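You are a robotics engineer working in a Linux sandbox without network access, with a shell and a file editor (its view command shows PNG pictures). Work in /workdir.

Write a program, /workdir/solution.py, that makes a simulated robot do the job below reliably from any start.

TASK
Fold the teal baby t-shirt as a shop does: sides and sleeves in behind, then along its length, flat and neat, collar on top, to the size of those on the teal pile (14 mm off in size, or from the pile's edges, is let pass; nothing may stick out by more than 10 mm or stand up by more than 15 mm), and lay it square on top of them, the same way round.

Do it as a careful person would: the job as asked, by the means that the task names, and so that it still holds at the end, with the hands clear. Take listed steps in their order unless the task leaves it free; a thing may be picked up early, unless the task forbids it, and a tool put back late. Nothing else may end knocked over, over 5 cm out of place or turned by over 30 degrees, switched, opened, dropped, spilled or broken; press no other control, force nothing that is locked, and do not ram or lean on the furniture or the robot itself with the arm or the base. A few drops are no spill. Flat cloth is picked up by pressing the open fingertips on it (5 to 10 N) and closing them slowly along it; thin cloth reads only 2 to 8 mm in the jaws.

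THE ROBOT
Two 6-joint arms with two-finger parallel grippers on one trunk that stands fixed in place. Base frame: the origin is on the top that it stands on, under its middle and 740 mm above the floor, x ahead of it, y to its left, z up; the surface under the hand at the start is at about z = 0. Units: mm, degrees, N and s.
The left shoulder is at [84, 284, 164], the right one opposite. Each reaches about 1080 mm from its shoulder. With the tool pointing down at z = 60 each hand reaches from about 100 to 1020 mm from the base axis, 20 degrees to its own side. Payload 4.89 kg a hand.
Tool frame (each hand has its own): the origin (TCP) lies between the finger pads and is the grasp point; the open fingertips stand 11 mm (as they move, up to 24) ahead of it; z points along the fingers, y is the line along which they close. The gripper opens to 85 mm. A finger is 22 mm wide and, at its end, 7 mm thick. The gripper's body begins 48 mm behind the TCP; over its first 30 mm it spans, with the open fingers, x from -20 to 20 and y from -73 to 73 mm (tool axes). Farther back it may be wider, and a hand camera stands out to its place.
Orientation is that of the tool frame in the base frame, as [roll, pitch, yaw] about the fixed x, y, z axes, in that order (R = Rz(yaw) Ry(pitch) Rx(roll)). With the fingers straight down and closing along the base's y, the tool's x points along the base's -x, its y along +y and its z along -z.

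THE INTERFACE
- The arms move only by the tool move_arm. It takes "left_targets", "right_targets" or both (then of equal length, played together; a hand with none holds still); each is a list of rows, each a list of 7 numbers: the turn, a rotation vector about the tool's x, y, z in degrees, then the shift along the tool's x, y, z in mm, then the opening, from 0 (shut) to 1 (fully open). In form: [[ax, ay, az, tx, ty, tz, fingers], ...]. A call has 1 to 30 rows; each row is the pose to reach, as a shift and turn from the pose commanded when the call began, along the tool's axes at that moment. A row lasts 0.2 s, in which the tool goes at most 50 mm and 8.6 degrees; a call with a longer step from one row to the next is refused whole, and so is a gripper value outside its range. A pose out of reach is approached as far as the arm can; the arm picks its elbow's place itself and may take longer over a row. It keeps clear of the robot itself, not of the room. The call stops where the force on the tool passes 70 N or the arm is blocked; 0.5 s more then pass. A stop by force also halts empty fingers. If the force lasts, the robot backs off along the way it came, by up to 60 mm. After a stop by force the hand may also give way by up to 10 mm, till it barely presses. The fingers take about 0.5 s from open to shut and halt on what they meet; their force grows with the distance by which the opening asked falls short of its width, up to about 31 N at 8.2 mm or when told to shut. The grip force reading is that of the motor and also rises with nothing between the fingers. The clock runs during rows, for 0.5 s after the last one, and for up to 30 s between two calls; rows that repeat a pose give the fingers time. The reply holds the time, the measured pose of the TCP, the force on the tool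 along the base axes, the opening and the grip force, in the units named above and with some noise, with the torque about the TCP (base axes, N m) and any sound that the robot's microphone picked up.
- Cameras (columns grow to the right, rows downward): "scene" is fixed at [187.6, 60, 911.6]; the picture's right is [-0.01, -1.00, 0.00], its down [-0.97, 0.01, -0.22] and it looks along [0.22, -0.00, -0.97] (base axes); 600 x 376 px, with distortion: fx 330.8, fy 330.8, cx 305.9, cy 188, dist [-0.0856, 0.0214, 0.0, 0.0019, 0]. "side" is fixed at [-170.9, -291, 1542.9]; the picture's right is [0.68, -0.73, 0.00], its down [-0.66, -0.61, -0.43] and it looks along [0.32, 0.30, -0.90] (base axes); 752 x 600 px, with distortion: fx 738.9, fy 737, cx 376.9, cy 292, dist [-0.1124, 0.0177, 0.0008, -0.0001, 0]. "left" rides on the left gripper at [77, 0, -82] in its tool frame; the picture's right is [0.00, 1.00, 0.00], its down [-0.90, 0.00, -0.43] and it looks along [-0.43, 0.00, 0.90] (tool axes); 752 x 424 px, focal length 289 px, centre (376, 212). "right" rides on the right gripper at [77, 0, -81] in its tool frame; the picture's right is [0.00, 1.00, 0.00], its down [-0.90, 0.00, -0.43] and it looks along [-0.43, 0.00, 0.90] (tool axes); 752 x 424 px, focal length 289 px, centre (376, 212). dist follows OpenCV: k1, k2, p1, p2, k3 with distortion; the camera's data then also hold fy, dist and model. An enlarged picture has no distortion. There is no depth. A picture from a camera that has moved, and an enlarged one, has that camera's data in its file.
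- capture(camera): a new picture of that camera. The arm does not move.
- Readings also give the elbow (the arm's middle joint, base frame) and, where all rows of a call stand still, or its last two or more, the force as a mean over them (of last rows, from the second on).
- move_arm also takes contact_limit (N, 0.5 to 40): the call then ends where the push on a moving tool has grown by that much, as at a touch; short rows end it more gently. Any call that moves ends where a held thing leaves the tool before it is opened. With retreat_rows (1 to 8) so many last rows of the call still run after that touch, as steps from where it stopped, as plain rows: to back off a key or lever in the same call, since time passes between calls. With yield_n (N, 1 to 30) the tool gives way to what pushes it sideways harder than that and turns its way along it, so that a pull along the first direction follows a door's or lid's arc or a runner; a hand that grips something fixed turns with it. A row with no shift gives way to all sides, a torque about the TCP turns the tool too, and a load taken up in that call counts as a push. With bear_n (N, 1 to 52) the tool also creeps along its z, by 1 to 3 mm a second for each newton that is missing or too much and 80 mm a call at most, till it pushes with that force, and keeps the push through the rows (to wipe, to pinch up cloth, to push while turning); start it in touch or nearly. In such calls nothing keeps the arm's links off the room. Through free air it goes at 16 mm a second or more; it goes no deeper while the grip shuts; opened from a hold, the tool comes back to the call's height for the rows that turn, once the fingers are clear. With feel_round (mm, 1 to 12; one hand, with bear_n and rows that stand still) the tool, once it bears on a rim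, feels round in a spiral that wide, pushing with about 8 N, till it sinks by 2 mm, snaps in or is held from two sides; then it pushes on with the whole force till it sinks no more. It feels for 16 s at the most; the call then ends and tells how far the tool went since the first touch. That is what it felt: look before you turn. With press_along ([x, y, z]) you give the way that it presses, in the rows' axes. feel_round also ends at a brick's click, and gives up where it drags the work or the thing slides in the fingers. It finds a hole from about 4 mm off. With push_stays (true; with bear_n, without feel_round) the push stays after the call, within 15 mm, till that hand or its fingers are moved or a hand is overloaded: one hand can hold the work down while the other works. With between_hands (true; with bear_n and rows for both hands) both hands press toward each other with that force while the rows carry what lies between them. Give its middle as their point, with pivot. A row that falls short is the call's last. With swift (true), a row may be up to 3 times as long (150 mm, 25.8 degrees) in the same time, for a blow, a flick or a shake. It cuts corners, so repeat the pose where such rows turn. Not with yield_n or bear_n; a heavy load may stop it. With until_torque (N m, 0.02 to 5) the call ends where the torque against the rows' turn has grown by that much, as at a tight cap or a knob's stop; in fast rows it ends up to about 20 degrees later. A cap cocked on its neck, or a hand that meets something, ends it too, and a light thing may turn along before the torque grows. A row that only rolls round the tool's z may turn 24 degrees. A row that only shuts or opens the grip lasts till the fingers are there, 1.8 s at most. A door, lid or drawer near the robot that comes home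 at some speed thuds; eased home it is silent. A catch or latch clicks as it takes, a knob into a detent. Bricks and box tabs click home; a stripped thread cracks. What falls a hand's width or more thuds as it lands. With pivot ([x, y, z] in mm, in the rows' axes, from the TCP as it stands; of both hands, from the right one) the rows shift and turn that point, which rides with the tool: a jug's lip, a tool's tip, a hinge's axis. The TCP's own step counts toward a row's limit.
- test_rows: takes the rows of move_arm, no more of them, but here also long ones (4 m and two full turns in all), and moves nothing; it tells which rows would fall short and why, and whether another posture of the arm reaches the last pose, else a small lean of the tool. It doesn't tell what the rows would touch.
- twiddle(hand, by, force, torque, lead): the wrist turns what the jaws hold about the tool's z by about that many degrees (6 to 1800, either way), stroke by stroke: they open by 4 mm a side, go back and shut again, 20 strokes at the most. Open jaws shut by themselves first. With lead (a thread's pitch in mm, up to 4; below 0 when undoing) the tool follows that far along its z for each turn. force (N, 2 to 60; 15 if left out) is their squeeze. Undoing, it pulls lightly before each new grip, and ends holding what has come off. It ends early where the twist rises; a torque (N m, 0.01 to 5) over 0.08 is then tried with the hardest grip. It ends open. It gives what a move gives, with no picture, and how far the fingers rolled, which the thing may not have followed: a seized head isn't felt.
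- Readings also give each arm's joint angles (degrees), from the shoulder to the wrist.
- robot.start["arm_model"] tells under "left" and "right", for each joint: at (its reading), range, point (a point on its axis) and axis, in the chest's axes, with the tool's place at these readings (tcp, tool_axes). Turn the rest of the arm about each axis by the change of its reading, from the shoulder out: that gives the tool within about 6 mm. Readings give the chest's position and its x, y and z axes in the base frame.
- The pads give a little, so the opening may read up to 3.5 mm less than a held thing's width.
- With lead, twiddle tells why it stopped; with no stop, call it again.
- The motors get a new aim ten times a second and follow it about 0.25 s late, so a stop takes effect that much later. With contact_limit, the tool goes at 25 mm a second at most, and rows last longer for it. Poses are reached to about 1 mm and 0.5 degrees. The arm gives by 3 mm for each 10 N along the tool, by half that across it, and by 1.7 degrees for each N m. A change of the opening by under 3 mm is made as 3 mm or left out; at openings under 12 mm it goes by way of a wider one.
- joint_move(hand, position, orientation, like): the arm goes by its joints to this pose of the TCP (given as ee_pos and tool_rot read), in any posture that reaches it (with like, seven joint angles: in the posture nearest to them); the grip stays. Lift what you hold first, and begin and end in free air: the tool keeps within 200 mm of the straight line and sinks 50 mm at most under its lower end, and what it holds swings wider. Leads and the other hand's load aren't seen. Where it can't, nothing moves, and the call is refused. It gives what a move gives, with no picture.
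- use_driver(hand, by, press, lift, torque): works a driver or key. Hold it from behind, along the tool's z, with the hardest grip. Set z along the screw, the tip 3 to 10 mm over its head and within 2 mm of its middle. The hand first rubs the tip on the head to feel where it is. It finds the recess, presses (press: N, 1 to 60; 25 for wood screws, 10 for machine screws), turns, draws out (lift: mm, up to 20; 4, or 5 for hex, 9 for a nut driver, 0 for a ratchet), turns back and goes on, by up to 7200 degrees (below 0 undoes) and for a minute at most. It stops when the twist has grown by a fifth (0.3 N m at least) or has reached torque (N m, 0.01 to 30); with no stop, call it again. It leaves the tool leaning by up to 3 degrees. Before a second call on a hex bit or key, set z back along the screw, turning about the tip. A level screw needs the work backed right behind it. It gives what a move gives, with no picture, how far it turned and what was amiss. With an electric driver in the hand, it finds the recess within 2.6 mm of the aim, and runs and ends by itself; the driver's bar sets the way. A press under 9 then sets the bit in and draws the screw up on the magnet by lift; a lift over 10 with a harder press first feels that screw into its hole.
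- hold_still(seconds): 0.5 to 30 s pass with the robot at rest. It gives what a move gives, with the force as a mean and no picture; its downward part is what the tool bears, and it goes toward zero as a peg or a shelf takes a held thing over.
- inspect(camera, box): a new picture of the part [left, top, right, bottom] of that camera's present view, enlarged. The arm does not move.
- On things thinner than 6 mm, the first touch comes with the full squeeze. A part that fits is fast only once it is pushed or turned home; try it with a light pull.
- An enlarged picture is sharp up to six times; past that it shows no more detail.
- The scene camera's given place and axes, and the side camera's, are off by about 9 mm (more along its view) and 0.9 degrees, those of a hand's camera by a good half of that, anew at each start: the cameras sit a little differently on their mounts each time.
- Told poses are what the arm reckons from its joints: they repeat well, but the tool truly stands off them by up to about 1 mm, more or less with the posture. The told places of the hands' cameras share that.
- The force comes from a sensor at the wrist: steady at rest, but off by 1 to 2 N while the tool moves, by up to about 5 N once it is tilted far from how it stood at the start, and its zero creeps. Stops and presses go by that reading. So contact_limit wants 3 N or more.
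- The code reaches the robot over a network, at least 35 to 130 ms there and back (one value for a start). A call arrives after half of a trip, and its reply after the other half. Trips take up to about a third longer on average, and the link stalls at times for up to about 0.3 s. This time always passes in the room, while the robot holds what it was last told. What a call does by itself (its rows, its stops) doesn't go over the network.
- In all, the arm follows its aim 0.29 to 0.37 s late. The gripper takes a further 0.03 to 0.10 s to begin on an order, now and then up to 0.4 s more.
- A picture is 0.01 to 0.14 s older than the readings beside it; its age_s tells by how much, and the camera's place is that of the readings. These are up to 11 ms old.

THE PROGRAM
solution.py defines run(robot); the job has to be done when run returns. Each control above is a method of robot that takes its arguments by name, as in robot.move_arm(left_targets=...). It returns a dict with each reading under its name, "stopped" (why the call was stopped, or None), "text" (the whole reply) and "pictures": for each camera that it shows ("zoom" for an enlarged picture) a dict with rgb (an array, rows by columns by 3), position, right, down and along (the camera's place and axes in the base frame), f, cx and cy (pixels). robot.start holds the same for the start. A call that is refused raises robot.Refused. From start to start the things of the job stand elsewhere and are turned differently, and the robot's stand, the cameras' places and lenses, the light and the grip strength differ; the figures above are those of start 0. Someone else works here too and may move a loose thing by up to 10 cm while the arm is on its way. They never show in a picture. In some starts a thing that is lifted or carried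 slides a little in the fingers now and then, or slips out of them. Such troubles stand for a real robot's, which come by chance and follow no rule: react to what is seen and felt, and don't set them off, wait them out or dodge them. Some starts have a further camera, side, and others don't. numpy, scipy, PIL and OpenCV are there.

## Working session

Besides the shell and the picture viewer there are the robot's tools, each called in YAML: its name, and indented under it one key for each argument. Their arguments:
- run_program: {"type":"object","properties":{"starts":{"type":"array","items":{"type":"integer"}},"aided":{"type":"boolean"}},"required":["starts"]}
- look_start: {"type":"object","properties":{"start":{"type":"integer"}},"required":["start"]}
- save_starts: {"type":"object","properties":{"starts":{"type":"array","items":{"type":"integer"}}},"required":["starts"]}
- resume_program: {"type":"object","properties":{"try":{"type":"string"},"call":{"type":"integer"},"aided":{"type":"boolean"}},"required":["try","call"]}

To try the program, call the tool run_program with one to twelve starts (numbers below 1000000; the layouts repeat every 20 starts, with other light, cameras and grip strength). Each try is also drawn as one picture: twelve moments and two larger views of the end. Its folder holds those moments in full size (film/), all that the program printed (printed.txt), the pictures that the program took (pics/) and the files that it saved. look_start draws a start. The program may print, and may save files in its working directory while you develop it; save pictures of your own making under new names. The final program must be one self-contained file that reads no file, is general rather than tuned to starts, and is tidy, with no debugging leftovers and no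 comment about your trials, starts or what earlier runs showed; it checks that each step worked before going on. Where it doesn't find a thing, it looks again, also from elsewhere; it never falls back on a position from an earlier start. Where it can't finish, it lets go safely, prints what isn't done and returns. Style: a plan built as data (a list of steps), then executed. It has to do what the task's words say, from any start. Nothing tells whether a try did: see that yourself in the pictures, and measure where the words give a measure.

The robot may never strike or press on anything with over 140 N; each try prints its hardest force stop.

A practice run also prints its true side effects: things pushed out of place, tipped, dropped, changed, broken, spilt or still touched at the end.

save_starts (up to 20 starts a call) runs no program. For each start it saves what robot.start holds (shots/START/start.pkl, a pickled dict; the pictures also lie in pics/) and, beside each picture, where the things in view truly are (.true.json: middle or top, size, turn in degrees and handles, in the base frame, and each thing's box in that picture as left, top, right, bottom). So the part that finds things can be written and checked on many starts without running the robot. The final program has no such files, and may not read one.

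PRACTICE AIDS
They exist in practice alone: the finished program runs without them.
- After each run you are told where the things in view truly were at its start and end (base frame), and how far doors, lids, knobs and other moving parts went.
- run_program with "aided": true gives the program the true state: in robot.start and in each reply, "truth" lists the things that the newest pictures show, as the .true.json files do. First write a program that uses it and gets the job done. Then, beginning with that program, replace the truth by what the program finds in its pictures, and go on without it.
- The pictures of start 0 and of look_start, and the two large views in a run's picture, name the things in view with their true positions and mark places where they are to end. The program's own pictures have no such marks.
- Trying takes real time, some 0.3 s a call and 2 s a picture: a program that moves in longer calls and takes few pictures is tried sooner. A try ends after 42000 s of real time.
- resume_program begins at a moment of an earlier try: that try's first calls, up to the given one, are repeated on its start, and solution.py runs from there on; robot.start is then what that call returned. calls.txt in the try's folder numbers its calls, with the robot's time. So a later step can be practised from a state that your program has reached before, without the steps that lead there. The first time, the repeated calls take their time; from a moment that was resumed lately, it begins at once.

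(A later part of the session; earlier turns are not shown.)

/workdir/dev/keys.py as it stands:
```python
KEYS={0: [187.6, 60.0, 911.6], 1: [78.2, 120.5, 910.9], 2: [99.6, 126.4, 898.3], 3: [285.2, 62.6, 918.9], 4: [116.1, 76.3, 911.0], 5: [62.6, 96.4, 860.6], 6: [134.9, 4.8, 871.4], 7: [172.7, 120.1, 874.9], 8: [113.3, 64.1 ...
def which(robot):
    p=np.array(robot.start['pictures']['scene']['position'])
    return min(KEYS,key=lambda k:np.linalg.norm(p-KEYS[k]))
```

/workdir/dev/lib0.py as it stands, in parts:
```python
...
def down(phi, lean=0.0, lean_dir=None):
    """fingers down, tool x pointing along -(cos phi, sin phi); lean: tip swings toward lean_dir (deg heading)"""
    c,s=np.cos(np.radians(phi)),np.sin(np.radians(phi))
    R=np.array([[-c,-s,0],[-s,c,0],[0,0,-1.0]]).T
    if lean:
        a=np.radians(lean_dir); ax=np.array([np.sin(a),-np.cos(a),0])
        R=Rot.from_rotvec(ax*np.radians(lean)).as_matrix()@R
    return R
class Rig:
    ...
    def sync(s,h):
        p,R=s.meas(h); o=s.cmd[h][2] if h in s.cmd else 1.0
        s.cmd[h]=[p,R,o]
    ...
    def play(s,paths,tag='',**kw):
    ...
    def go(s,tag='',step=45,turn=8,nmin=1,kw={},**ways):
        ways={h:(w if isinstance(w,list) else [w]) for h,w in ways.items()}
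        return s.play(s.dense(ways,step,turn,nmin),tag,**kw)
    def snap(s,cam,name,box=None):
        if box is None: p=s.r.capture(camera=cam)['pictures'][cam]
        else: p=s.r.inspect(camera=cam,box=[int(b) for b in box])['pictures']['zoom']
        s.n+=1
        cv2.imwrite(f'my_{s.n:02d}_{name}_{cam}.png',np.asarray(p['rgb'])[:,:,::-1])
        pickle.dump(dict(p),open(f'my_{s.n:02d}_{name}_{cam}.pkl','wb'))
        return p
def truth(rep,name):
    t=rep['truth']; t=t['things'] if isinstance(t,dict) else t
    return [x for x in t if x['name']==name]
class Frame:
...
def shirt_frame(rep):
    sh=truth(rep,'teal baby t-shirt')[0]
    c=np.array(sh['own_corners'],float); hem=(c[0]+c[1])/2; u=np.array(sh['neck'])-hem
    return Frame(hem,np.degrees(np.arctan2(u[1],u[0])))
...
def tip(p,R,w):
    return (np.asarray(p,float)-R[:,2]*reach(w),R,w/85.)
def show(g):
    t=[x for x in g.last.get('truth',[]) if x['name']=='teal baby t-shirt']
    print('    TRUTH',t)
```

```bash
cd /workdir/dev; cat > e3.py <<'E'
def side_fold(g,W,sd,V,name,base):
    F=83.0; w0=V['w0']; far,near='left','right'
    yaw={far:V.get('yaw',28.4),near:0.0}; flip={far:0,near:180}
    seam=np.array([-0.476,0.880]); nrm=np.array([-0.880,-0.476])
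    corner={far:np.array([264,219.5])+nrm*V.get('off',6),near:np.array([V.get('hemu',9),135.0])}
    out={h:np.array([-np.sin(np.radians(yaw[h])),np.cos(np.radians(yaw[h]))]) for h in yaw}
    outer={h:corner[h]-out[h]*V['inset'] for h in yaw}
    P=lambda q,z:W(q[0],sd*q[1],z)
    Rf=lambda h,y,ln:down(W.ang+flip[h]+sd*y,ln,W.ang+sd*90)
    g.go('above',**{h:[tip(P(outer[h]-out[h]*w0/2,60),Rf(h,yaw[h],0),w0),tip(P(outer[h]-out[h]*w0/2,5),Rf(h,yaw[h],0),w0)] for h in yaw})
    ws=[w0]*2+list(np.linspace(w0,0,6))[1:]
    g.play({h:[(tip(P(outer[h]-out[h]*(w0-w/2),5),Rf(h,yaw[h],0),w0)[0],Rf(h,yaw[h],0),w/85) for w in ws] for h in yaw},'pinch',bear_n=V.get('bear',7))
    for h in yaw: g.sync(h)
    paths={h:[] for h in yaw}; N=10; end={}
    for h in yaw:
        q=outer[h]-out[h]*w0; r=q[1]-F
        lean=V['lean'] if (h==far or sd>0) else min(V['lean'],30)
        zend=V.get('zend',9)+(base if h==far else 0)
        for k in range(1,N+1):
            f=k/N; a=np.pi*f
            R=Rf(h,yaw[h]*(1-2*f*V.get('mirror',1)),lean*f)
            paths[h].append(tip(P((q[0],F+r*np.cos(a)),0.8*r*np.sin(a)+3+(zend-3)*f),R,0))
        end[h]=(q[0],F-r,zend,lean,yaw[h]*(1-2*V.get('mirror',1)))
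    g.play(paths,'arc')
    for h in yaw: g.snap(h,name+'down')
    ways={}
    for h in yaw:
        u,v,z,lean,y=end[h]
        if V['rel']=='lift':
            ways[h]=[tip(P((u,v-4),z+4),Rf(h,y,lean),20),tip(P((u,v-14),z+10),Rf(h,y,lean),34),tip(P((u,v-30),z+25),Rf(h,y,lean*0.8),34),tip(P((u,v-30),z+70),Rf(h,y,lean*0.4),34)]
        else:
            ways[h]=[tip(P((u,v-5),z+2),Rf(h,y,lean*0.5),18),tip(P((u,v-12),z+1),Rf(h,y,0),28),tip(P((u,v-35),z+1),Rf(h,y,0),28),tip(P((u,v-55),z+3),Rf(h,y,0),28),tip(P((u,v-60),z+70),Rf(h,y,0),28)]
    g.go('release',**ways)
VAR={15:dict(w0=24,inset=7,lean=50,rel='lift'),35:dict(w0=16,inset=7,lean=50,rel='lift'),55:dict(w0=32,inset=7,lean=50,rel='lift'),
     75:dict(w0=24,inset=-1,lean=50,rel='lift'),95:dict(w0=16,inset=-1,lean=50,rel='lift'),115:dict(w0=24,inset=7,lean=50,rel='lift',yaw=0,off=3),
     135:dict(w0=24,inset=7,lean=15,rel='sweep'),155:dict(w0=24,inset=-1,lean=15,rel='sweep'),175:dict(w0=24,inset=7,lean=0,rel='lift'),
     195:dict(w0=24,inset=7,lean=50,rel='lift',zend=20),215:dict(w0=20,inset=3,lean=30,rel='sweep',off=2,hemu=5),235:dict(w0=20,inset=3,lean=60,rel='lift',off=9,zend=14)}
def run(robot):
    g=Rig(robot); k=which(robot); W=shirt_frame(robot.start); V=VAR[k]; print(k,V,time.time())
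    g.go('up',left=(W(256,200,150),down(W.ang+28),0.3),right=[(W(60,-150,200),down(W.ang+90),0.3)])
    g.go('up',right=[(W(14,60,130),down(W.ang+180),0.3)])
    side_fold(g,W,1,V,'L',0)
    show(g); W2=W
    g.snap('scene','x'); show(g)
    sh=truth(g.last,'teal baby t-shirt')
    if sh:
        sh=sh[0]; c=np.array(sh['own_corners']); d=c[3]-c[0]; ang=np.degrees(np.arctan2(d[1],d[0])+np.arctan2(74,270))
        W2=Frame(Frame(c[0],ang)(0,135),ang); print('frame2',W2.o,W2.ang)
    side_fold(g,W2,-1,V,'R',8)
    g.go('away',left=(W(250,230,170),down(W.ang+90,0,0),1),right=(W(170,-50,150),down(W.ang+90,20,W.ang-90),1))
    g.snap('left','end'); g.snap('right','end'); show(g)
    print(time.time())
E
cat lib0.py keys.py e3.py > ../solution.py
```

```text
(no output)
```

run_program:
  starts: [15,35,55,75,95,115,135,155,175,195,215,235]
  aided: true

```text
start 15: the program ran to its end; ended at 28 s after 18 calls; force stops 0; side effects: none; picture: runs/005_start15/film.png
truly, at the start (base frame, mm): teal baby t-shirt middle [382.0, 107.0, 2.0], its own corners (two of the hem, then the upper outer ends) [[218.0, -49.0, 2.0], [184.0, 218.0, 5.0], [443.0, 326.0, 3.0], [495.0, -89.0, 3.0]], the middle of its top edge [541.0, 127.0, 2.0], 100% lying open; parcel tape middle [667.0, 460.0, 24.0], turned -86.0 degrees; folded teal baby t-shirt middle [303.0, -371.0, 30.0], turned -113.0 degrees; folded teal baby t-shirt middle [300.0, -371.0, 10.0], turned -116.0 degrees
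truly, at the end (base frame, mm): teal baby t-shirt middle [376.0, 107.0, 9.0], its own corners (two of the hem, then the upper outer ends) [[204.0, 37.0, 25.0], [199.0, 143.0, 16.0], [447.0, 103.0, 21.0], [459.0, 148.0, 25.0]], the middle of its top edge [533.0, 129.0, 2.0], 51% lying open; parcel tape middle [667.0, 460.0, 24.0], turned -86.0 degrees; folded teal baby t-shirt middle [300.0, -371.0, 10.0], turned -116.0 degrees; folded teal baby t-shirt middle [303.0, -371.0, 30.0], turned -113.0 degrees
 2.0]], 'lies_open': 0.78, 'neck': [538.0, 112.0, 2.0]}]
    TRUTH [{'name': 'teal baby t-shirt', 'centre': [382.0, 72.0, 5.0], 'corners': [[214.0, -52.0, 2.0], [488.0, -99.0, 2.0], [548.0, 159.0, 2.0], [194.0, 154.0, 12.0]], 'top_z': 41.0, 'own_corners': [[214.0, -52.0, 2.0], [199.0, 140.0, 17.0], [453.0, 81.0, 29.0], [488.0, -99.0, 2.0]], 'lies_open': 0.78, 'neck': [538.0, 112.0, 2.0]}]
frame2 [200.84146761  82.3571845    0.        ] 5.593535469085694
[above] t=17.9 wall=402 stop=None
     l [486.8, -91.3, 26.1] cmd [486.8 -90.5  28.1] [179.9, 0.0, 157.2] F [0.0, 0.4, 3.5] w 23.8 g 0.1 q [38.6, 35.2, 0.0, 93.1, 128.3, 90.1, 15.8]
     r [221.6, -33.7, 26.3] cmd [221.1 -32.2  28.1] [179.9, 0.2, 5.6] F [-0.3, -0.8, 5.5] w 23.8 g 0.0 q [48.6, 8.8, 0.0, 134.8, 143.3, 89.9, -136.9]
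[pinch] t=20.0 wall=477 stop=None
     l [492.1, -80.8, 26.1] cmd [491.5 -79.5  28.1] [-179.7, 0.2, 157.3] F [-0.3, -2.3, 7.3] w 1.1 g 22.8 q [37.4, 34.6, 0.0, 94.3, 129.2, 89.8, 14.7]
     r [220.9, -21.6, 26.4] cmd [219.9 -20.3  28.1] [179.7, 0.0, 5.6] F [0.7, -2.4, 6.5] w 2.5 g 23.2 q [49.9, 10.0, 0.0, 133.1, 142.9, 90.1, -135.7]
[arc] t=22.7 wall=628 stop=None
     l [468.1, 151.9, 31.8] cmd [468.9 150.6  32.4] [-134.0, -21.0, -155.3] F [1.3, -2.7, -1.7] w 1.1 g 22.6 q [-7.4, 20.3, 0.0, 140.5, 158.8, 40.4, 25.4]
     r [213.8, 34.1, 28.4] cmd [214.7  33.5  29.8] [150.2, 0.0, 5.4] F [-0.8, -1.2, 1.3] w 2.5 g 23.1 q [63.0, 27.0, 0.0, 104.7, 105.9, 105.5, -118.9]
[release] t=24.9 wall=685 stop=None
     l [466.2, 170.6, 106.5] cmd [467.1 169.7 108. ] [-162.5, -9.1, -147.3] F [0.5, -1.2, -0.8] w 34.6 g 0.0 q [4.9, 2.5, 0.0, 129.2, 135.5, 70.7, 39.7]
     r [211.9, 55.8, 98.9] cmd [212.5  56.  100.8] [168.1, 0.2, 5.6] F [-0.5, -0.1, -0.4] w 34.6 g 0.1 q [60.1, 14.7, 0.0, 109.8, 114.7, 96.8, -125.0]
[away] t=28.0 wall=692 stop=None
     l [419.8, 343.8, 171.1] cmd [420.5 343.7 170. ] [-180.0, 0.3, -82.6] F [-0.1, -0.3, -0.1] w 85.3 g 0.1 q [-9.2, -15.6, 0.0, 129.8, 114.1, 90.3, 88.2]
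     r [375.9, 55.7, 148.1] cmd [375.9  56.  150. ] [179.6, -19.8, -82.9] F [-1.4, -0.1, -0.3] w 85.3 g 0.1 q [49.0, 22.9, 0.0, 90.5, 99.6, 104.3, -46.3]
    TRUTH [{'name': 'teal baby t-shirt', 'centre': [376.0, 107.0, 9.0], 'corners': [[211.0, 13.0, 9.0], [543.0, 68.0, 5.0], [540.0, 177.0, 2.0], [194.0, 157.0, 11.0]], 'top_z': 47.0, 'own_corners': [[204.0, 37.0, 25.0], [199.0, 143.0, 16.0], [447.0, 103.0, 21.0], [459.0, 148.0, 25.0]], 'lies_open': 0.51, 'neck': [533.0, 129.0, 2.0]}]
1798524114.1249948

start 35: the program ran to its end; ended at 29 s after 18 calls; force stops 0; side effects: none; picture: runs/005_start35/film.png
truly, at the start (base frame, mm): teal baby t-shirt middle [382.0, 107.0, 2.0], its own corners (two of the hem, then the upper outer ends) [[218.0, -49.0, 2.0], [184.0, 218.0, 5.0], [443.0, 326.0, 3.0], [495.0, -89.0, 3.0]], the middle of its top edge [541.0, 127.0, 2.0], 100% lying open; ribbon spool middle [663.0, 332.0, 573.0], turned -80.0 degrees; parcel tape middle [667.0, 460.0, 24.0], turned -86.0 degrees; folded teal baby t-shirt middle [303.0, -371.0, 30.0], turned -113.0 degrees; folded teal baby t-shirt middle [300.0, -371.0, 10.0], turned -116.0 degrees; parcel middle [662.0, -490.0, 50.0], turned -86.0 degrees
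truly, at the end (base frame, mm): teal baby t-shirt middle [374.0, 105.0, 2.0], its own corners (two of the hem, then the upper outer ends) [[205.0, -34.0, 2.0], [185.0, 216.0, 5.0], [440.0, 314.0, 2.0], [477.0, -89.0, 2.0]], the middle of its top edge [532.0, 120.0, 2.0], 100% lying open; parcel tape middle [667.0, 460.0, 24.0], turned -86.0 degrees; folded teal baby t-shirt middle [300.0, -371.0, 10.0], turned -116.0 degrees; folded teal baby t-shirt middle [303.0, -371.0, 30.0], turned -113.0 degrees
-105.0, 2.0]], 'lies_open': 1.0, 'neck': [537.0, 108.0, 2.0]}]
    TRUTH [{'name': 'teal baby t-shirt', 'centre': [379.0, 93.0, 2.0], 'corners': [[211.0, -55.0, 2.0], [486.0, -105.0, 2.0], [437.0, 311.0, 3.0], [187.0, 203.0, 6.0]], 'top_z': 9.0, 'own_corners': [[211.0, -55.0, 2.0], [187.0, 203.0, 6.0], [444.0, 303.0, 2.0], [486.0, -105.0, 2.0]], 'lies_open': 1.0, 'neck': [537.0, 108.0, 2.0]}]
frame2 [199.18216894  79.48174177   0.        ] 5.022071419156143
[above] t=17.4 wall=267 stop=None
     l [481.8, -100.6, 27.7] cmd [481.8 -99.9  28.5] [179.9, 0.0, 156.8] F [-0.4, -0.5, 0.6] w 15.8 g 0.1 q [39.5, 35.5, 0.0, 92.3, 127.7, 90.1, 16.3]
     r [219.0, -40.5, 26.7] cmd [218.7 -39.3  28.5] [-180.0, 0.2, 5.1] F [-0.3, 0.2, 2.1] w 15.8 g 0.1 q [48.2, 7.8, 0.0, 135.9, 143.5, 89.9, -136.9]
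[pinch] t=20.2 wall=380 stop=None
     l [485.1, -94.0, 26.1] cmd [485.  -92.6  28.5] [-179.8, 0.1, 156.8] F [-1.1, -2.6, 7.2] w 1.7 g 0.3 q [38.7, 35.3, 0.0, 93.1, 128.5, 89.8, 15.5]
     r [218.7, -32.4, 26.3] cmd [218.  -31.3  28.5] [-179.9, 0.2, 5.1] F [0.3, -0.4, 4.2] w 0.0 g 33.8 q [49.0, 8.7, 0.0, 134.9, 143.5, 89.8, -136.1]
[arc] t=22.9 wall=434 stop=None
     l [464.5, 152.9, 31.1] cmd [463.5 151.7  32.4] [-133.6, -21.2, -155.9] F [0.3, -1.8, 0.1] w 0.0 g 33.6 q [-7.8, 20.2, 0.0, 141.0, 158.1, 40.0, 24.1]
     r [211.8, 38.9, 27.5] cmd [211.8  38.4  29.8] [149.9, 0.1, 5.1] F [0.1, -0.3, 0.8] w 0.0 g 33.9 q [63.3, 27.7, 0.0, 103.6, 105.1, 105.3, -118.2]
[release] t=25.3 wall=484 stop=None
     l [462.3, 172.3, 106.0] cmd [461.9 170.9 108. ] [-162.4, -9.4, -147.9] F [-0.6, -0.9, -0.4] w 34.3 g 0.0 q [4.5, 2.0, 0.0, 129.7, 135.1, 70.4, 38.7]
     r [209.7, 61.0, 97.9] cmd [209.8  61.  100.8] [167.7, -0.1, 5.1] F [-0.1, 0.2, 0.0] w 34.0 g 0.0 q [60.7, 15.5, 0.0, 108.9, 114.2, 97.0, -123.7]
[away] t=28.4 wall=494 stop=None
     l [422.0, 344.4, 168.3] cmd [420.5 343.7 170. ] [-179.8, -0.1, -82.9] F [-0.1, -1.1, 0.0] w 85.1 g 0.0 q [-9.5, -15.3, 0.0, 130.0, 114.9, 89.9, 87.6]
     r [375.9, 56.4, 146.9] cmd [375.9  56.  150. ] [-180.0, -20.3, -83.0] F [-0.4, 0.0, 0.6] w 85.1 g 0.0 q [49.2, 23.1, 0.0, 90.4, 99.6, 104.9, -46.0]
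    TRUTH [{'name': 'teal baby t-shirt', 'centre': [374.0, 105.0, 2.0], 'corners': [[205.0, -34.0, 2.0], [473.0, -98.0, 2.0], [433.0, 322.0, 3.0], [185.0, 216.0, 5.0]], 'top_z': 14.0, 'own_corners': [[205.0, -34.0, 2.0], [185.0, 216.0, 5.0], [440.0, 314.0, 2.0], [477.0, -89.0, 2.0]], 'lies_open': 1.0, 'neck': [532.0, 120.0, 2.0]}]
1798523867.9028351

start 55: the program ran to its end; ended at 28 s after 18 calls; force stops 0; side effects: none; picture: runs/005_start55/film.png
truly, at the start (base frame, mm): teal baby t-shirt middle [382.0, 107.0, 2.0], its own corners (two of the hem, then the upper outer ends) [[218.0, -49.0, 2.0], [184.0, 218.0, 5.0], [443.0, 326.0, 3.0], [495.0, -89.0, 3.0]], the middle of its top edge [541.0, 127.0, 2.0], 100% lying open; parcel tape middle [667.0, 460.0, 24.0], turned -86.0 degrees; folded teal baby t-shirt middle [303.0, -371.0, 30.0], turned -113.0 degrees; folded teal baby t-shirt middle [300.0, -371.0, 10.0], turned -116.0 degrees; parcel middle [662.0, -490.0, 50.0], turned -86.0 degrees
truly, at the end (base frame, mm): teal baby t-shirt middle [374.0, 106.0, 7.0], its own corners (two of the hem, then the upper outer ends) [[202.0, 29.0, 16.0], [193.0, 129.0, 22.0], [454.0, 60.0, 11.0], [462.0, 151.0, 20.0]], the middle of its top edge [533.0, 129.0, 2.0], 54% lying open; parcel tape middle [667.0, 460.0, 24.0], turned -86.0 degrees; folded teal baby t-shirt middle [300.0, -371.0, 10.0], turned -116.0 degrees; folded teal baby t-shirt middle [303.0, -371.0, 30.0], turned -113.0 degrees
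490.0, -98.0, 2.0]], 'lies_open': 0.78, 'neck': [538.0, 113.0, 2.0]}]
    TRUTH [{'name': 'teal baby t-shirt', 'centre': [381.0, 72.0, 4.0], 'corners': [[215.0, -54.0, 2.0], [490.0, -98.0, 2.0], [532.0, 174.0, 5.0], [198.0, 153.0, 9.0]], 'top_z': 24.0, 'own_corners': [[215.0, -54.0, 2.0], [196.0, 121.0, 22.0], [456.0, 46.0, 14.0], [490.0, -98.0, 2.0]], 'lies_open': 0.78, 'neck': [538.0, 113.0, 2.0]}]
frame2 [200.33426169  80.20102876   0.        ] 6.236640967099853
[above] t=17.5 wall=406 stop=None
     l [489.2, -86.3, 26.5] cmd [489.7 -85.8  27.5] [180.0, 0.4, 157.8] F [0.2, -0.5, 0.6] w 30.8 g 0.4 q [38.1, 34.8, 0.0, 93.9, 129.0, 90.1, 15.9]
     r [221.8, -31.6, 26.5] cmd [221.4 -30.2  27.5] [179.6, 0.5, 6.6] F [0.3, 0.3, 1.9] w 30.8 g 0.1 q [48.8, 9.0, 0.0, 134.2, 142.6, 90.0, -137.8]
[pinch] t=19.6 wall=497 stop=None
     l [494.9, -72.8, 26.3] cmd [495.8 -70.9  27.5] [-179.6, 0.4, 157.8] F [-1.1, -1.8, 7.2] w 4.8 g 6.7 q [36.7, 34.1, 0.0, 95.3, 129.8, 89.7, 14.5]
     r [220.9, -15.9, 26.5] cmd [219.7 -14.3  27.5] [179.7, 0.2, 6.6] F [0.3, -2.0, 7.7] w 4.8 g 4.0 q [50.4, 10.7, 0.0, 132.2, 142.5, 90.0, -136.2]
[arc] t=22.3 wall=604 stop=None
     l [472.0, 146.0, 30.7] cmd [472.2 144.8  32.4] [-133.8, -21.3, -154.5] F [-2.4, 2.5, -1.4] w 4.4 g 4.7 q [-6.5, 21.5, 0.0, 140.2, 161.5, 40.1, 28.0]
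     r [214.7, 23.7, 28.6] cmd [215.6  23.5  29.8] [149.8, 0.0, 6.1] F [0.4, 1.2, 3.3] w 4.8 g 4.6 q [62.6, 26.1, 0.0, 106.3, 106.5, 106.1, -119.8]
[release] t=24.7 wall=668 stop=None
     l [470.6, 165.0, 105.8] cmd [470.1 164.  108. ] [-162.5, -9.1, -146.9] F [-0.9, 0.6, -0.7] w 33.5 g 0.0 q [5.6, 3.4, 0.0, 128.5, 136.1, 70.8, 40.8]
     r [212.0, 46.6, 98.1] cmd [213.1  46.  100.8] [167.7, 0.1, 6.2] F [-0.3, 1.2, -0.8] w 34.0 g 0.1 q [59.7, 13.8, 0.0, 111.1, 115.0, 97.2, -125.9]
[away] t=28.1 wall=683 stop=None
     l [421.3, 344.1, 169.4] cmd [420.5 343.7 170. ] [-180.0, 0.2, -83.0] F [-0.2, -0.1, 0.0] w 85.2 g 0.0 q [-9.3, -15.4, 0.0, 129.9, 114.5, 90.2, 87.8]
     r [375.1, 56.1, 147.0] cmd [375.9  56.  150. ] [179.8, -20.3, -83.0] F [-0.3, 0.9, -0.7] w 85.2 g 0.0 q [49.2, 23.1, 0.0, 90.4, 99.5, 104.7, -45.9]
    TRUTH [{'name': 'teal baby t-shirt', 'centre': [374.0, 106.0, 7.0], 'corners': [[208.0, 3.0, 10.0], [538.0, 62.0, 8.0], [525.0, 191.0, 6.0], [194.0, 162.0, 9.0]], 'top_z': 36.0, 'own_corners': [[202.0, 29.0, 16.0], [193.0, 129.0, 22.0], [454.0, 60.0, 11.0], [462.0, 151.0, 20.0]], 'lies_open': 0.54, 'neck': [533.0, 129.0, 2.0]}]
1798524094.1652532

start 75: the program ran to its end; ended at 28 s after 18 calls; force stops 0; side effects: none; picture: runs/005_start75/film.png
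truly, at the start (base frame, mm): teal baby t-shirt middle [382.0, 107.0, 2.0], its own corners (two of the hem, then the upper outer ends) [[218.0, -49.0, 2.0], [184.0, 218.0, 5.0], [443.0, 326.0, 3.0], [495.0, -89.0, 3.0]], the middle of its top edge [541.0, 127.0, 2.0], 100% lying open; ribbon spool middle [661.0, 86.0, 573.0], turned -83.0 degrees; parcel tape middle [667.0, 460.0, 24.0], turned -86.0 degrees
truly, at the end (base frame, mm): teal baby t-shirt middle [427.0, 95.0, 13.0], its own corners (two of the hem, then the upper outer ends) [[350.0, -76.0, 2.0], [289.0, 51.0, 11.0], [529.0, 132.0, 26.0], [512.0, 50.0, 1.0]], the middle of its top edge [490.0, 238.0, 2.0], 43% lying open; parcel tape middle [667.0, 460.0, 24.0], turned -86.0 degrees; folded teal baby t-shirt middle [300.0, -371.0, 10.0], turned -116.0 degrees; folded teal baby t-shirt middle [303.0, -371.0, 30.0], turned -113.0 degrees
0]], 'lies_open': 0.61, 'neck': [555.0, 44.0, 26.0]}]
    TRUTH [{'name': 'teal baby t-shirt', 'centre': [401.0, 46.0, 22.0], 'corners': [[252.0, -80.0, 2.0], [547.0, 3.0, 33.0], [550.0, 106.0, 9.0], [221.0, 140.0, 11.0]], 'top_z': 111.0, 'own_corners': [[252.0, -80.0, 2.0], [225.0, 103.0, 11.0], [491.0, 83.0, 41.0], [414.0, -55.0, 28.0]], 'lies_open': 0.61, 'neck': [555.0, 44.0, 26.0]}]
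frame2 [196.87612948  43.23294567   0.        ] 24.099655185451592
[above] t=17.4 wall=379 stop=None
     l [521.7, -38.7, 26.5] cmd [522.3 -37.9  28.1] [-179.9, -0.5, 175.5] F [-0.8, -0.1, 3.4] w 23.2 g 0.4 q [32.8, 33.6, 0.0, 95.7, 129.0, 89.7, 28.3]
     r [256.2, -67.4, 26.2] cmd [255.7 -66.3  28.1] [179.9, 0.3, 24.3] F [0.1, 0.2, 0.2] w 23.6 g 0.1 q [41.5, 6.9, 0.0, 137.1, 143.8, 90.0, -162.8]
[pinch] t=19.5 wall=446 stop=None
     l [523.4, -27.2, 26.3] cmd [523.2 -26.   28.1] [-179.8, -0.3, 175.6] F [-0.4, -2.9, 7.2] w 4.0 g 6.9 q [31.9, 32.8, 0.0, 97.2, 129.9, 89.7, 27.4]
     r [250.9, -57.3, 23.6] cmd [250.8 -55.3  28.1] [179.6, 0.1, 24.2] F [1.0, -4.1, 7.3] w 0.0 g 32.6 q [43.4, 8.2, 0.0, 136.2, 144.2, 90.4, -160.8]
[arc] t=22.2 wall=541 stop=None
     l [421.9, 198.5, 31.0] cmd [423.1 197.9  32.4] [-133.7, -21.2, -136.6] F [0.0, -1.3, -0.2] w 3.6 g 4.9 q [-16.9, 19.9, 0.0, 158.0, 186.5, 40.7, 39.6]
     r [222.7, 9.1, 28.3] cmd [222.2   8.6  29.8] [150.5, 0.1, 24.0] F [-0.6, 0.7, 0.9] w 0.0 g 33.1 q [63.9, 23.1, 0.0, 112.8, 116.0, 112.1, -136.2]
[release] t=24.6 wall=583 stop=None
     l [414.0, 216.1, 106.0] cmd [415.2 215.5 108. ] [-162.4, -9.0, -128.8] F [0.4, -0.4, -0.3] w 34.0 g 0.0 q [-0.7, -9.6, 0.0, 141.9, 140.7, 72.1, 53.2]
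     r [213.8, 29.8, 99.1] cmd [213.   29.2 100.8] [168.5, 0.1, 24.2] F [-0.6, 0.2, -0.2] w 34.0 g 0.0 q [59.6, 10.8, 0.0, 115.7, 119.8, 99.3, -144.0]
[away] t=28.1 wall=593 stop=None
     l [419.7, 344.1, 168.3] cmd [420.5 343.7 170. ] [-179.9, 0.2, -82.9] F [-0.1, -0.5, -0.2] w 85.2 g 0.0 q [-9.3, -15.6, 0.0, 130.2, 114.7, 90.2, 87.8]
     r [376.4, 55.7, 147.9] cmd [375.9  56.  150. ] [179.6, -19.6, -83.1] F [-0.6, 0.2, 0.3] w 85.2 g 0.1 q [48.9, 22.9, 0.0, 90.6, 99.8, 104.2, -46.3]
    TRUTH [{'name': 'teal baby t-shirt', 'centre': [427.0, 95.0, 13.0], 'corners': [[350.0, -76.0, 2.0], [551.0, 118.0, 6.0], [490.0, 238.0, 2.0], [285.0, 89.0, 11.0]], 'top_z': 54.0, 'own_corners': [[350.0, -76.0, 2.0], [289.0, 51.0, 11.0], [529.0, 132.0, 26.0], [512.0, 50.0, 1.0]], 'lies_open': 0.43, 'neck': [490.0, 238.0, 2.0]}]
1798523969.5726874

start 95: the program ran to its end; ended at 28 s after 18 calls; force stops 0; side effects: none; picture: runs/005_start95/film.png
truly, at the start (base frame, mm): teal baby t-shirt middle [382.0, 107.0, 2.0], its own corners (two of the hem, then the upper outer ends) [[218.0, -49.0, 2.0], [184.0, 218.0, 5.0], [443.0, 326.0, 3.0], [495.0, -89.0, 3.0]], the middle of its top edge [541.0, 127.0, 2.0], 100% lying open; parcel tape middle [667.0, 460.0, 24.0], turned -86.0 degrees; folded teal baby t-shirt middle [303.0, -371.0, 30.0], turned -113.0 degrees; folded teal baby t-shirt middle [300.0, -371.0, 10.0], turned -116.0 degrees; parcel middle [662.0, -490.0, 50.0], turned -86.0 degrees
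truly, at the end (base frame, mm): teal baby t-shirt middle [375.0, 109.0, 7.0], its own corners (two of the hem, then the upper outer ends) [[200.0, 55.0, 12.0], [192.0, 136.0, 15.0], [452.0, 79.0, 16.0], [449.0, 160.0, 20.0]], the middle of its top edge [533.0, 129.0, 2.0], 55% lying open; parcel tape middle [667.0, 460.0, 24.0], turned -86.0 degrees; folded teal baby t-shirt middle [300.0, -371.0, 10.0], turned -116.0 degrees
0]], 'lies_open': 0.79, 'neck': [539.0, 110.0, 2.0]}]
    TRUTH [{'name': 'teal baby t-shirt', 'centre': [381.0, 72.0, 5.0], 'corners': [[214.0, -53.0, 2.0], [488.0, -102.0, 2.0], [534.0, 172.0, 6.0], [191.0, 159.0, 12.0]], 'top_z': 25.0, 'own_corners': [[214.0, -53.0, 2.0], [193.0, 123.0, 13.0], [456.0, 58.0, 23.0], [488.0, -102.0, 2.0]], 'lies_open': 0.79, 'neck': [539.0, 110.0, 2.0]}]
frame2 [201.79329464  81.44700199   0.        ] 5.187772119023219
[above] t=17.5 wall=322 stop=None
     l [483.2, -104.9, 28.0] cmd [ 481.8 -104.5   28.5] [-179.8, -0.1, 157.0] F [0.3, -0.2, 0.1] w 16.0 g 0.0 q [39.6, 35.9, 0.0, 91.5, 127.4, 89.8, 16.6]
     r [222.2, -46.2, 27.1] cmd [222.3 -45.2  28.5] [179.5, 0.3, 5.4] F [-0.4, -0.7, 0.7] w 15.6 g 0.0 q [47.4, 7.4, 0.0, 136.2, 143.1, 90.1, -138.0]
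[pinch] t=19.6 wall=403 stop=None
     l [487.2, -99.1, 26.3] cmd [485.  -97.1  28.5] [-179.8, 0.2, 156.9] F [-1.4, -1.9, 7.2] w 1.5 g 31.7 q [39.0, 35.8, 0.0, 92.1, 128.1, 89.8, 15.9]
     r [222.0, -38.4, 26.1] cmd [221.6 -37.2  28.5] [179.9, 0.2, 5.5] F [-0.8, -2.9, 9.7] w 0.0 g 26.0 q [48.1, 8.3, 0.0, 135.5, 143.6, 89.9, -137.4]
[arc] t=22.3 wall=500 stop=None
     l [460.5, 162.8, 29.5] cmd [461.5 161.1  32.4] [-133.8, -21.7, -155.2] F [1.5, -0.7, -0.2] w 1.5 g 32.0 q [-9.3, 19.4, 0.0, 141.8, 156.4, 40.2, 22.5]
     r [213.9, 48.8, 27.2] cmd [213.8  48.4  29.8] [149.9, -0.2, 4.9] F [1.2, -1.0, 1.8] w 0.0 g 26.0 q [63.6, 28.8, 0.0, 101.9, 104.4, 105.3, -117.7]
[release] t=24.8 wall=567 stop=None
     l [459.0, 181.9, 104.8] cmd [459.8 180.3 108. ] [-162.3, -9.6, -147.7] F [0.6, 0.0, -1.0] w 34.6 g 0.0 q [3.0, 1.1, 0.0, 130.8, 134.7, 70.1, 37.4]
     r [211.3, 72.0, 97.6] cmd [211.8  70.9 100.8] [167.8, 0.1, 5.0] F [0.7, -0.7, 0.3] w 33.8 g 0.0 q [61.0, 16.8, 0.0, 107.2, 113.8, 96.7, -123.3]
[away] t=27.9 wall=577 stop=None
     l [420.1, 345.4, 167.6] cmd [420.5 343.7 170. ] [179.9, -0.1, -82.8] F [0.4, -0.2, -0.5] w 85.1 g 0.1 q [-9.7, -15.5, 0.0, 130.2, 114.6, 89.9, 87.5]
     r [375.5, 55.7, 147.8] cmd [375.9  56.  150. ] [-180.0, -20.2, -83.1] F [0.4, -0.6, 1.0] w 85.1 g 0.1 q [49.2, 23.0, 0.0, 90.5, 99.6, 104.8, -45.9]
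    TRUTH [{'name': 'teal baby t-shirt', 'centre': [375.0, 109.0, 7.0], 'corners': [[205.0, 15.0, 6.0], [539.0, 58.0, 3.0], [520.0, 196.0, 10.0], [189.0, 171.0, 11.0]], 'top_z': 26.0, 'own_corners': [[200.0, 55.0, 12.0], [192.0, 136.0, 15.0], [452.0, 79.0, 16.0], [449.0, 160.0, 20.0]], 'lies_open': 0.55, 'neck': [533.0, 129.0, 2.0]}]
1798523955.430999

start 115: the program ran to its end; ended at 29 s after 18 calls; force stops 0; side effects: none; picture: runs/005_start115/film.png
truly, at the start (base frame, mm): teal baby t-shirt middle [382.0, 107.0, 2.0], its own corners (two of the hem, then the upper outer ends) [[218.0, -49.0, 2.0], [184.0, 218.0, 5.0], [443.0, 326.0, 3.0], [495.0, -89.0, 3.0]], the middle of its top edge [541.0, 127.0, 2.0], 100% lying open; parcel tape middle [667.0, 460.0, 24.0], turned -86.0 degrees; folded teal baby t-shirt middle [303.0, -371.0, 30.0], turned -113.0 degrees; folded teal baby t-shirt middle [300.0, -371.0, 10.0], turned -116.0 degrees; parcel middle [662.0, -490.0, 50.0], turned -86.0 degrees
truly, at the end (base frame, mm): teal baby t-shirt middle [377.0, 90.0, 5.0], its own corners (two of the hem, then the upper outer ends) [[209.0, -4.0, 2.0], [194.0, 132.0, 18.0], [433.0, 90.0, 21.0], [468.0, -78.0, 5.0]], the middle of its top edge [535.0, 125.0, 2.0], 75% lying open; parcel tape middle [667.0, 460.0, 24.0], turned -86.0 degrees; folded teal baby t-shirt middle [300.0, -371.0, 10.0], turned -116.0 degrees; folded teal baby t-shirt middle [303.0, -371.0, 30.0], turned -113.0 degrees
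95.0, 1.0]], 'lies_open': 0.8, 'neck': [540.0, 120.0, 2.0]}]
    TRUTH [{'name': 'teal baby t-shirt', 'centre': [383.0, 76.0, 5.0], 'corners': [[218.0, -55.0, 2.0], [493.0, -95.0, 1.0], [527.0, 187.0, 9.0], [192.0, 155.0, 3.0]], 'top_z': 37.0, 'own_corners': [[218.0, -55.0, 2.0], [197.0, 113.0, 18.0], [438.0, 79.0, 21.0], [493.0, -95.0, 1.0]], 'lies_open': 0.8, 'neck': [540.0, 120.0, 2.0]}]
frame2 [201.42831635  78.9790256    0.        ] 7.051025060846975
[above] t=18.8 wall=480 stop=None
     l [485.2, -87.1, 27.5] cmd [485.2 -86.5  28.1] [-179.7, -0.3, -172.9] F [-0.5, 0.1, 0.7] w 23.7 g 0.1 q [38.2, 34.6, 0.0, 93.9, 128.5, 89.5, 45.3]
     r [225.0, -37.0, 26.8] cmd [224.6 -35.   28.1] [179.7, -0.1, 7.3] F [0.5, -0.1, 2.0] w 23.7 g 0.1 q [48.1, 8.5, 0.0, 135.0, 143.3, 90.3, -139.2]
[pinch] t=20.9 wall=559 stop=None
     l [484.0, -75.9, 25.8] cmd [483.8 -74.6  28.1] [-179.5, -0.1, -172.9] F [-0.1, -1.4, 6.5] w 0.0 g 18.6 q [37.5, 33.7, 0.0, 96.1, 130.0, 89.6, 44.6]
     r [223.7, -25.0, 26.5] cmd [223.1 -23.1  28.1] [179.5, -0.1, 7.3] F [0.5, -1.8, 5.8] w 2.9 g 22.3 q [49.5, 9.9, 0.0, 133.3, 142.9, 90.5, -137.8]
[arc] t=23.6 wall=645 stop=None
     l [455.7, 150.9, 30.5] cmd [456.  150.2  32.4] [-130.2, 0.0, -172.9] F [-2.1, -0.4, -0.5] w 0.0 g 18.6 q [-7.5, 20.1, 0.0, 143.3, 162.9, 40.2, -0.6]
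     r [216.4, 30.5, 27.8] cmd [216.5  30.5  29.8] [150.1, 0.0, 6.9] F [-1.2, -0.6, 2.5] w 2.6 g 22.6 q [62.8, 26.7, 0.0, 105.4, 106.7, 106.2, -120.3]
[release] t=25.9 wall=693 stop=None
     l [453.3, 169.6, 106.3] cmd [453.6 169.3 108. ] [-160.2, -0.2, -172.9] F [-0.9, -0.5, -0.4] w 33.9 g 0.0 q [5.1, 0.9, 0.0, 131.1, 136.1, 70.7, 13.0]
     r [213.3, 52.7, 98.8] cmd [213.7  52.9 100.8] [168.0, 0.1, 7.1] F [0.0, -0.1, -0.4] w 33.6 g 0.0 q [59.9, 14.4, 0.0, 110.4, 115.1, 97.1, -126.5]
[away] t=29.0 wall=700 stop=None
     l [420.6, 344.4, 168.9] cmd [420.5 343.7 170. ] [-179.8, 0.4, -82.7] F [-0.5, -0.4, 0.2] w 85.1 g 0.1 q [-9.2, -15.5, 0.0, 130.1, 114.8, 90.4, 88.1]
     r [376.1, 55.3, 146.9] cmd [375.9  56.  150. ] [179.7, -20.0, -83.0] F [-0.5, 0.5, 0.6] w 85.1 g 0.0 q [49.0, 23.0, 0.0, 90.6, 99.7, 104.5, -46.2]
    TRUTH [{'name': 'teal baby t-shirt', 'centre': [377.0, 90.0, 5.0], 'corners': [[209.0, -4.0, 2.0], [483.0, -66.0, 1.0], [526.0, 194.0, 9.0], [191.0, 173.0, 2.0]], 'top_z': 37.0, 'own_corners': [[209.0, -4.0, 2.0], [194.0, 132.0, 18.0], [433.0, 90.0, 21.0], [468.0, -78.0, 5.0]], 'lies_open': 0.75, 'neck': [535.0, 125.0, 2.0]}]
1798524114.3264534

start 135: the program ran to its end; ended at 28 s after 18 calls; force stops 0; side effects: none; picture: runs/005_start135/film.png
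truly, at the start (base frame, mm): teal baby t-shirt middle [382.0, 107.0, 2.0], its own corners (two of the hem, then the upper outer ends) [[218.0, -49.0, 2.0], [184.0, 218.0, 5.0], [442.0, 326.0, 3.0], [495.0, -89.0, 3.0]], the middle of its top edge [541.0, 128.0, 2.0], 100% lying open; twine ball middle [651.0, -121.0, 597.0], turned -95.0 degrees; twine ball middle [648.0, -24.0, 597.0], turned -87.0 degrees; twine ball middle [648.0, -213.0, 597.0], turned -92.0 degrees; ribbon spool middle [661.0, 86.0, 573.0], turned -83.0 degrees; ribbon spool middle [663.0, 332.0, 573.0], turned -80.0 degrees; ribbon spool middle [664.0, 213.0, 573.0], turned -100.0 degrees; parcel tape middle [667.0, 460.0, 24.0], turned -86.0 degrees
truly, at the end (base frame, mm): teal baby t-shirt middle [368.0, 119.0, 7.0], its own corners (two of the hem, then the upper outer ends) [[203.0, 36.0, 21.0], [188.0, 143.0, 8.0], [417.0, 300.0, 3.0], [462.0, 136.0, 14.0]], the middle of its top edge [528.0, 115.0, 2.0], 67% lying open; parcel tape middle [667.0, 460.0, 24.0], turned -86.0 degrees; folded teal baby t-shirt middle [301.0, -370.0, 10.0], turned -116.0 degrees
494.0, -95.0, 2.0]], 'lies_open': 0.98, 'neck': [532.0, 124.0, 2.0]}]
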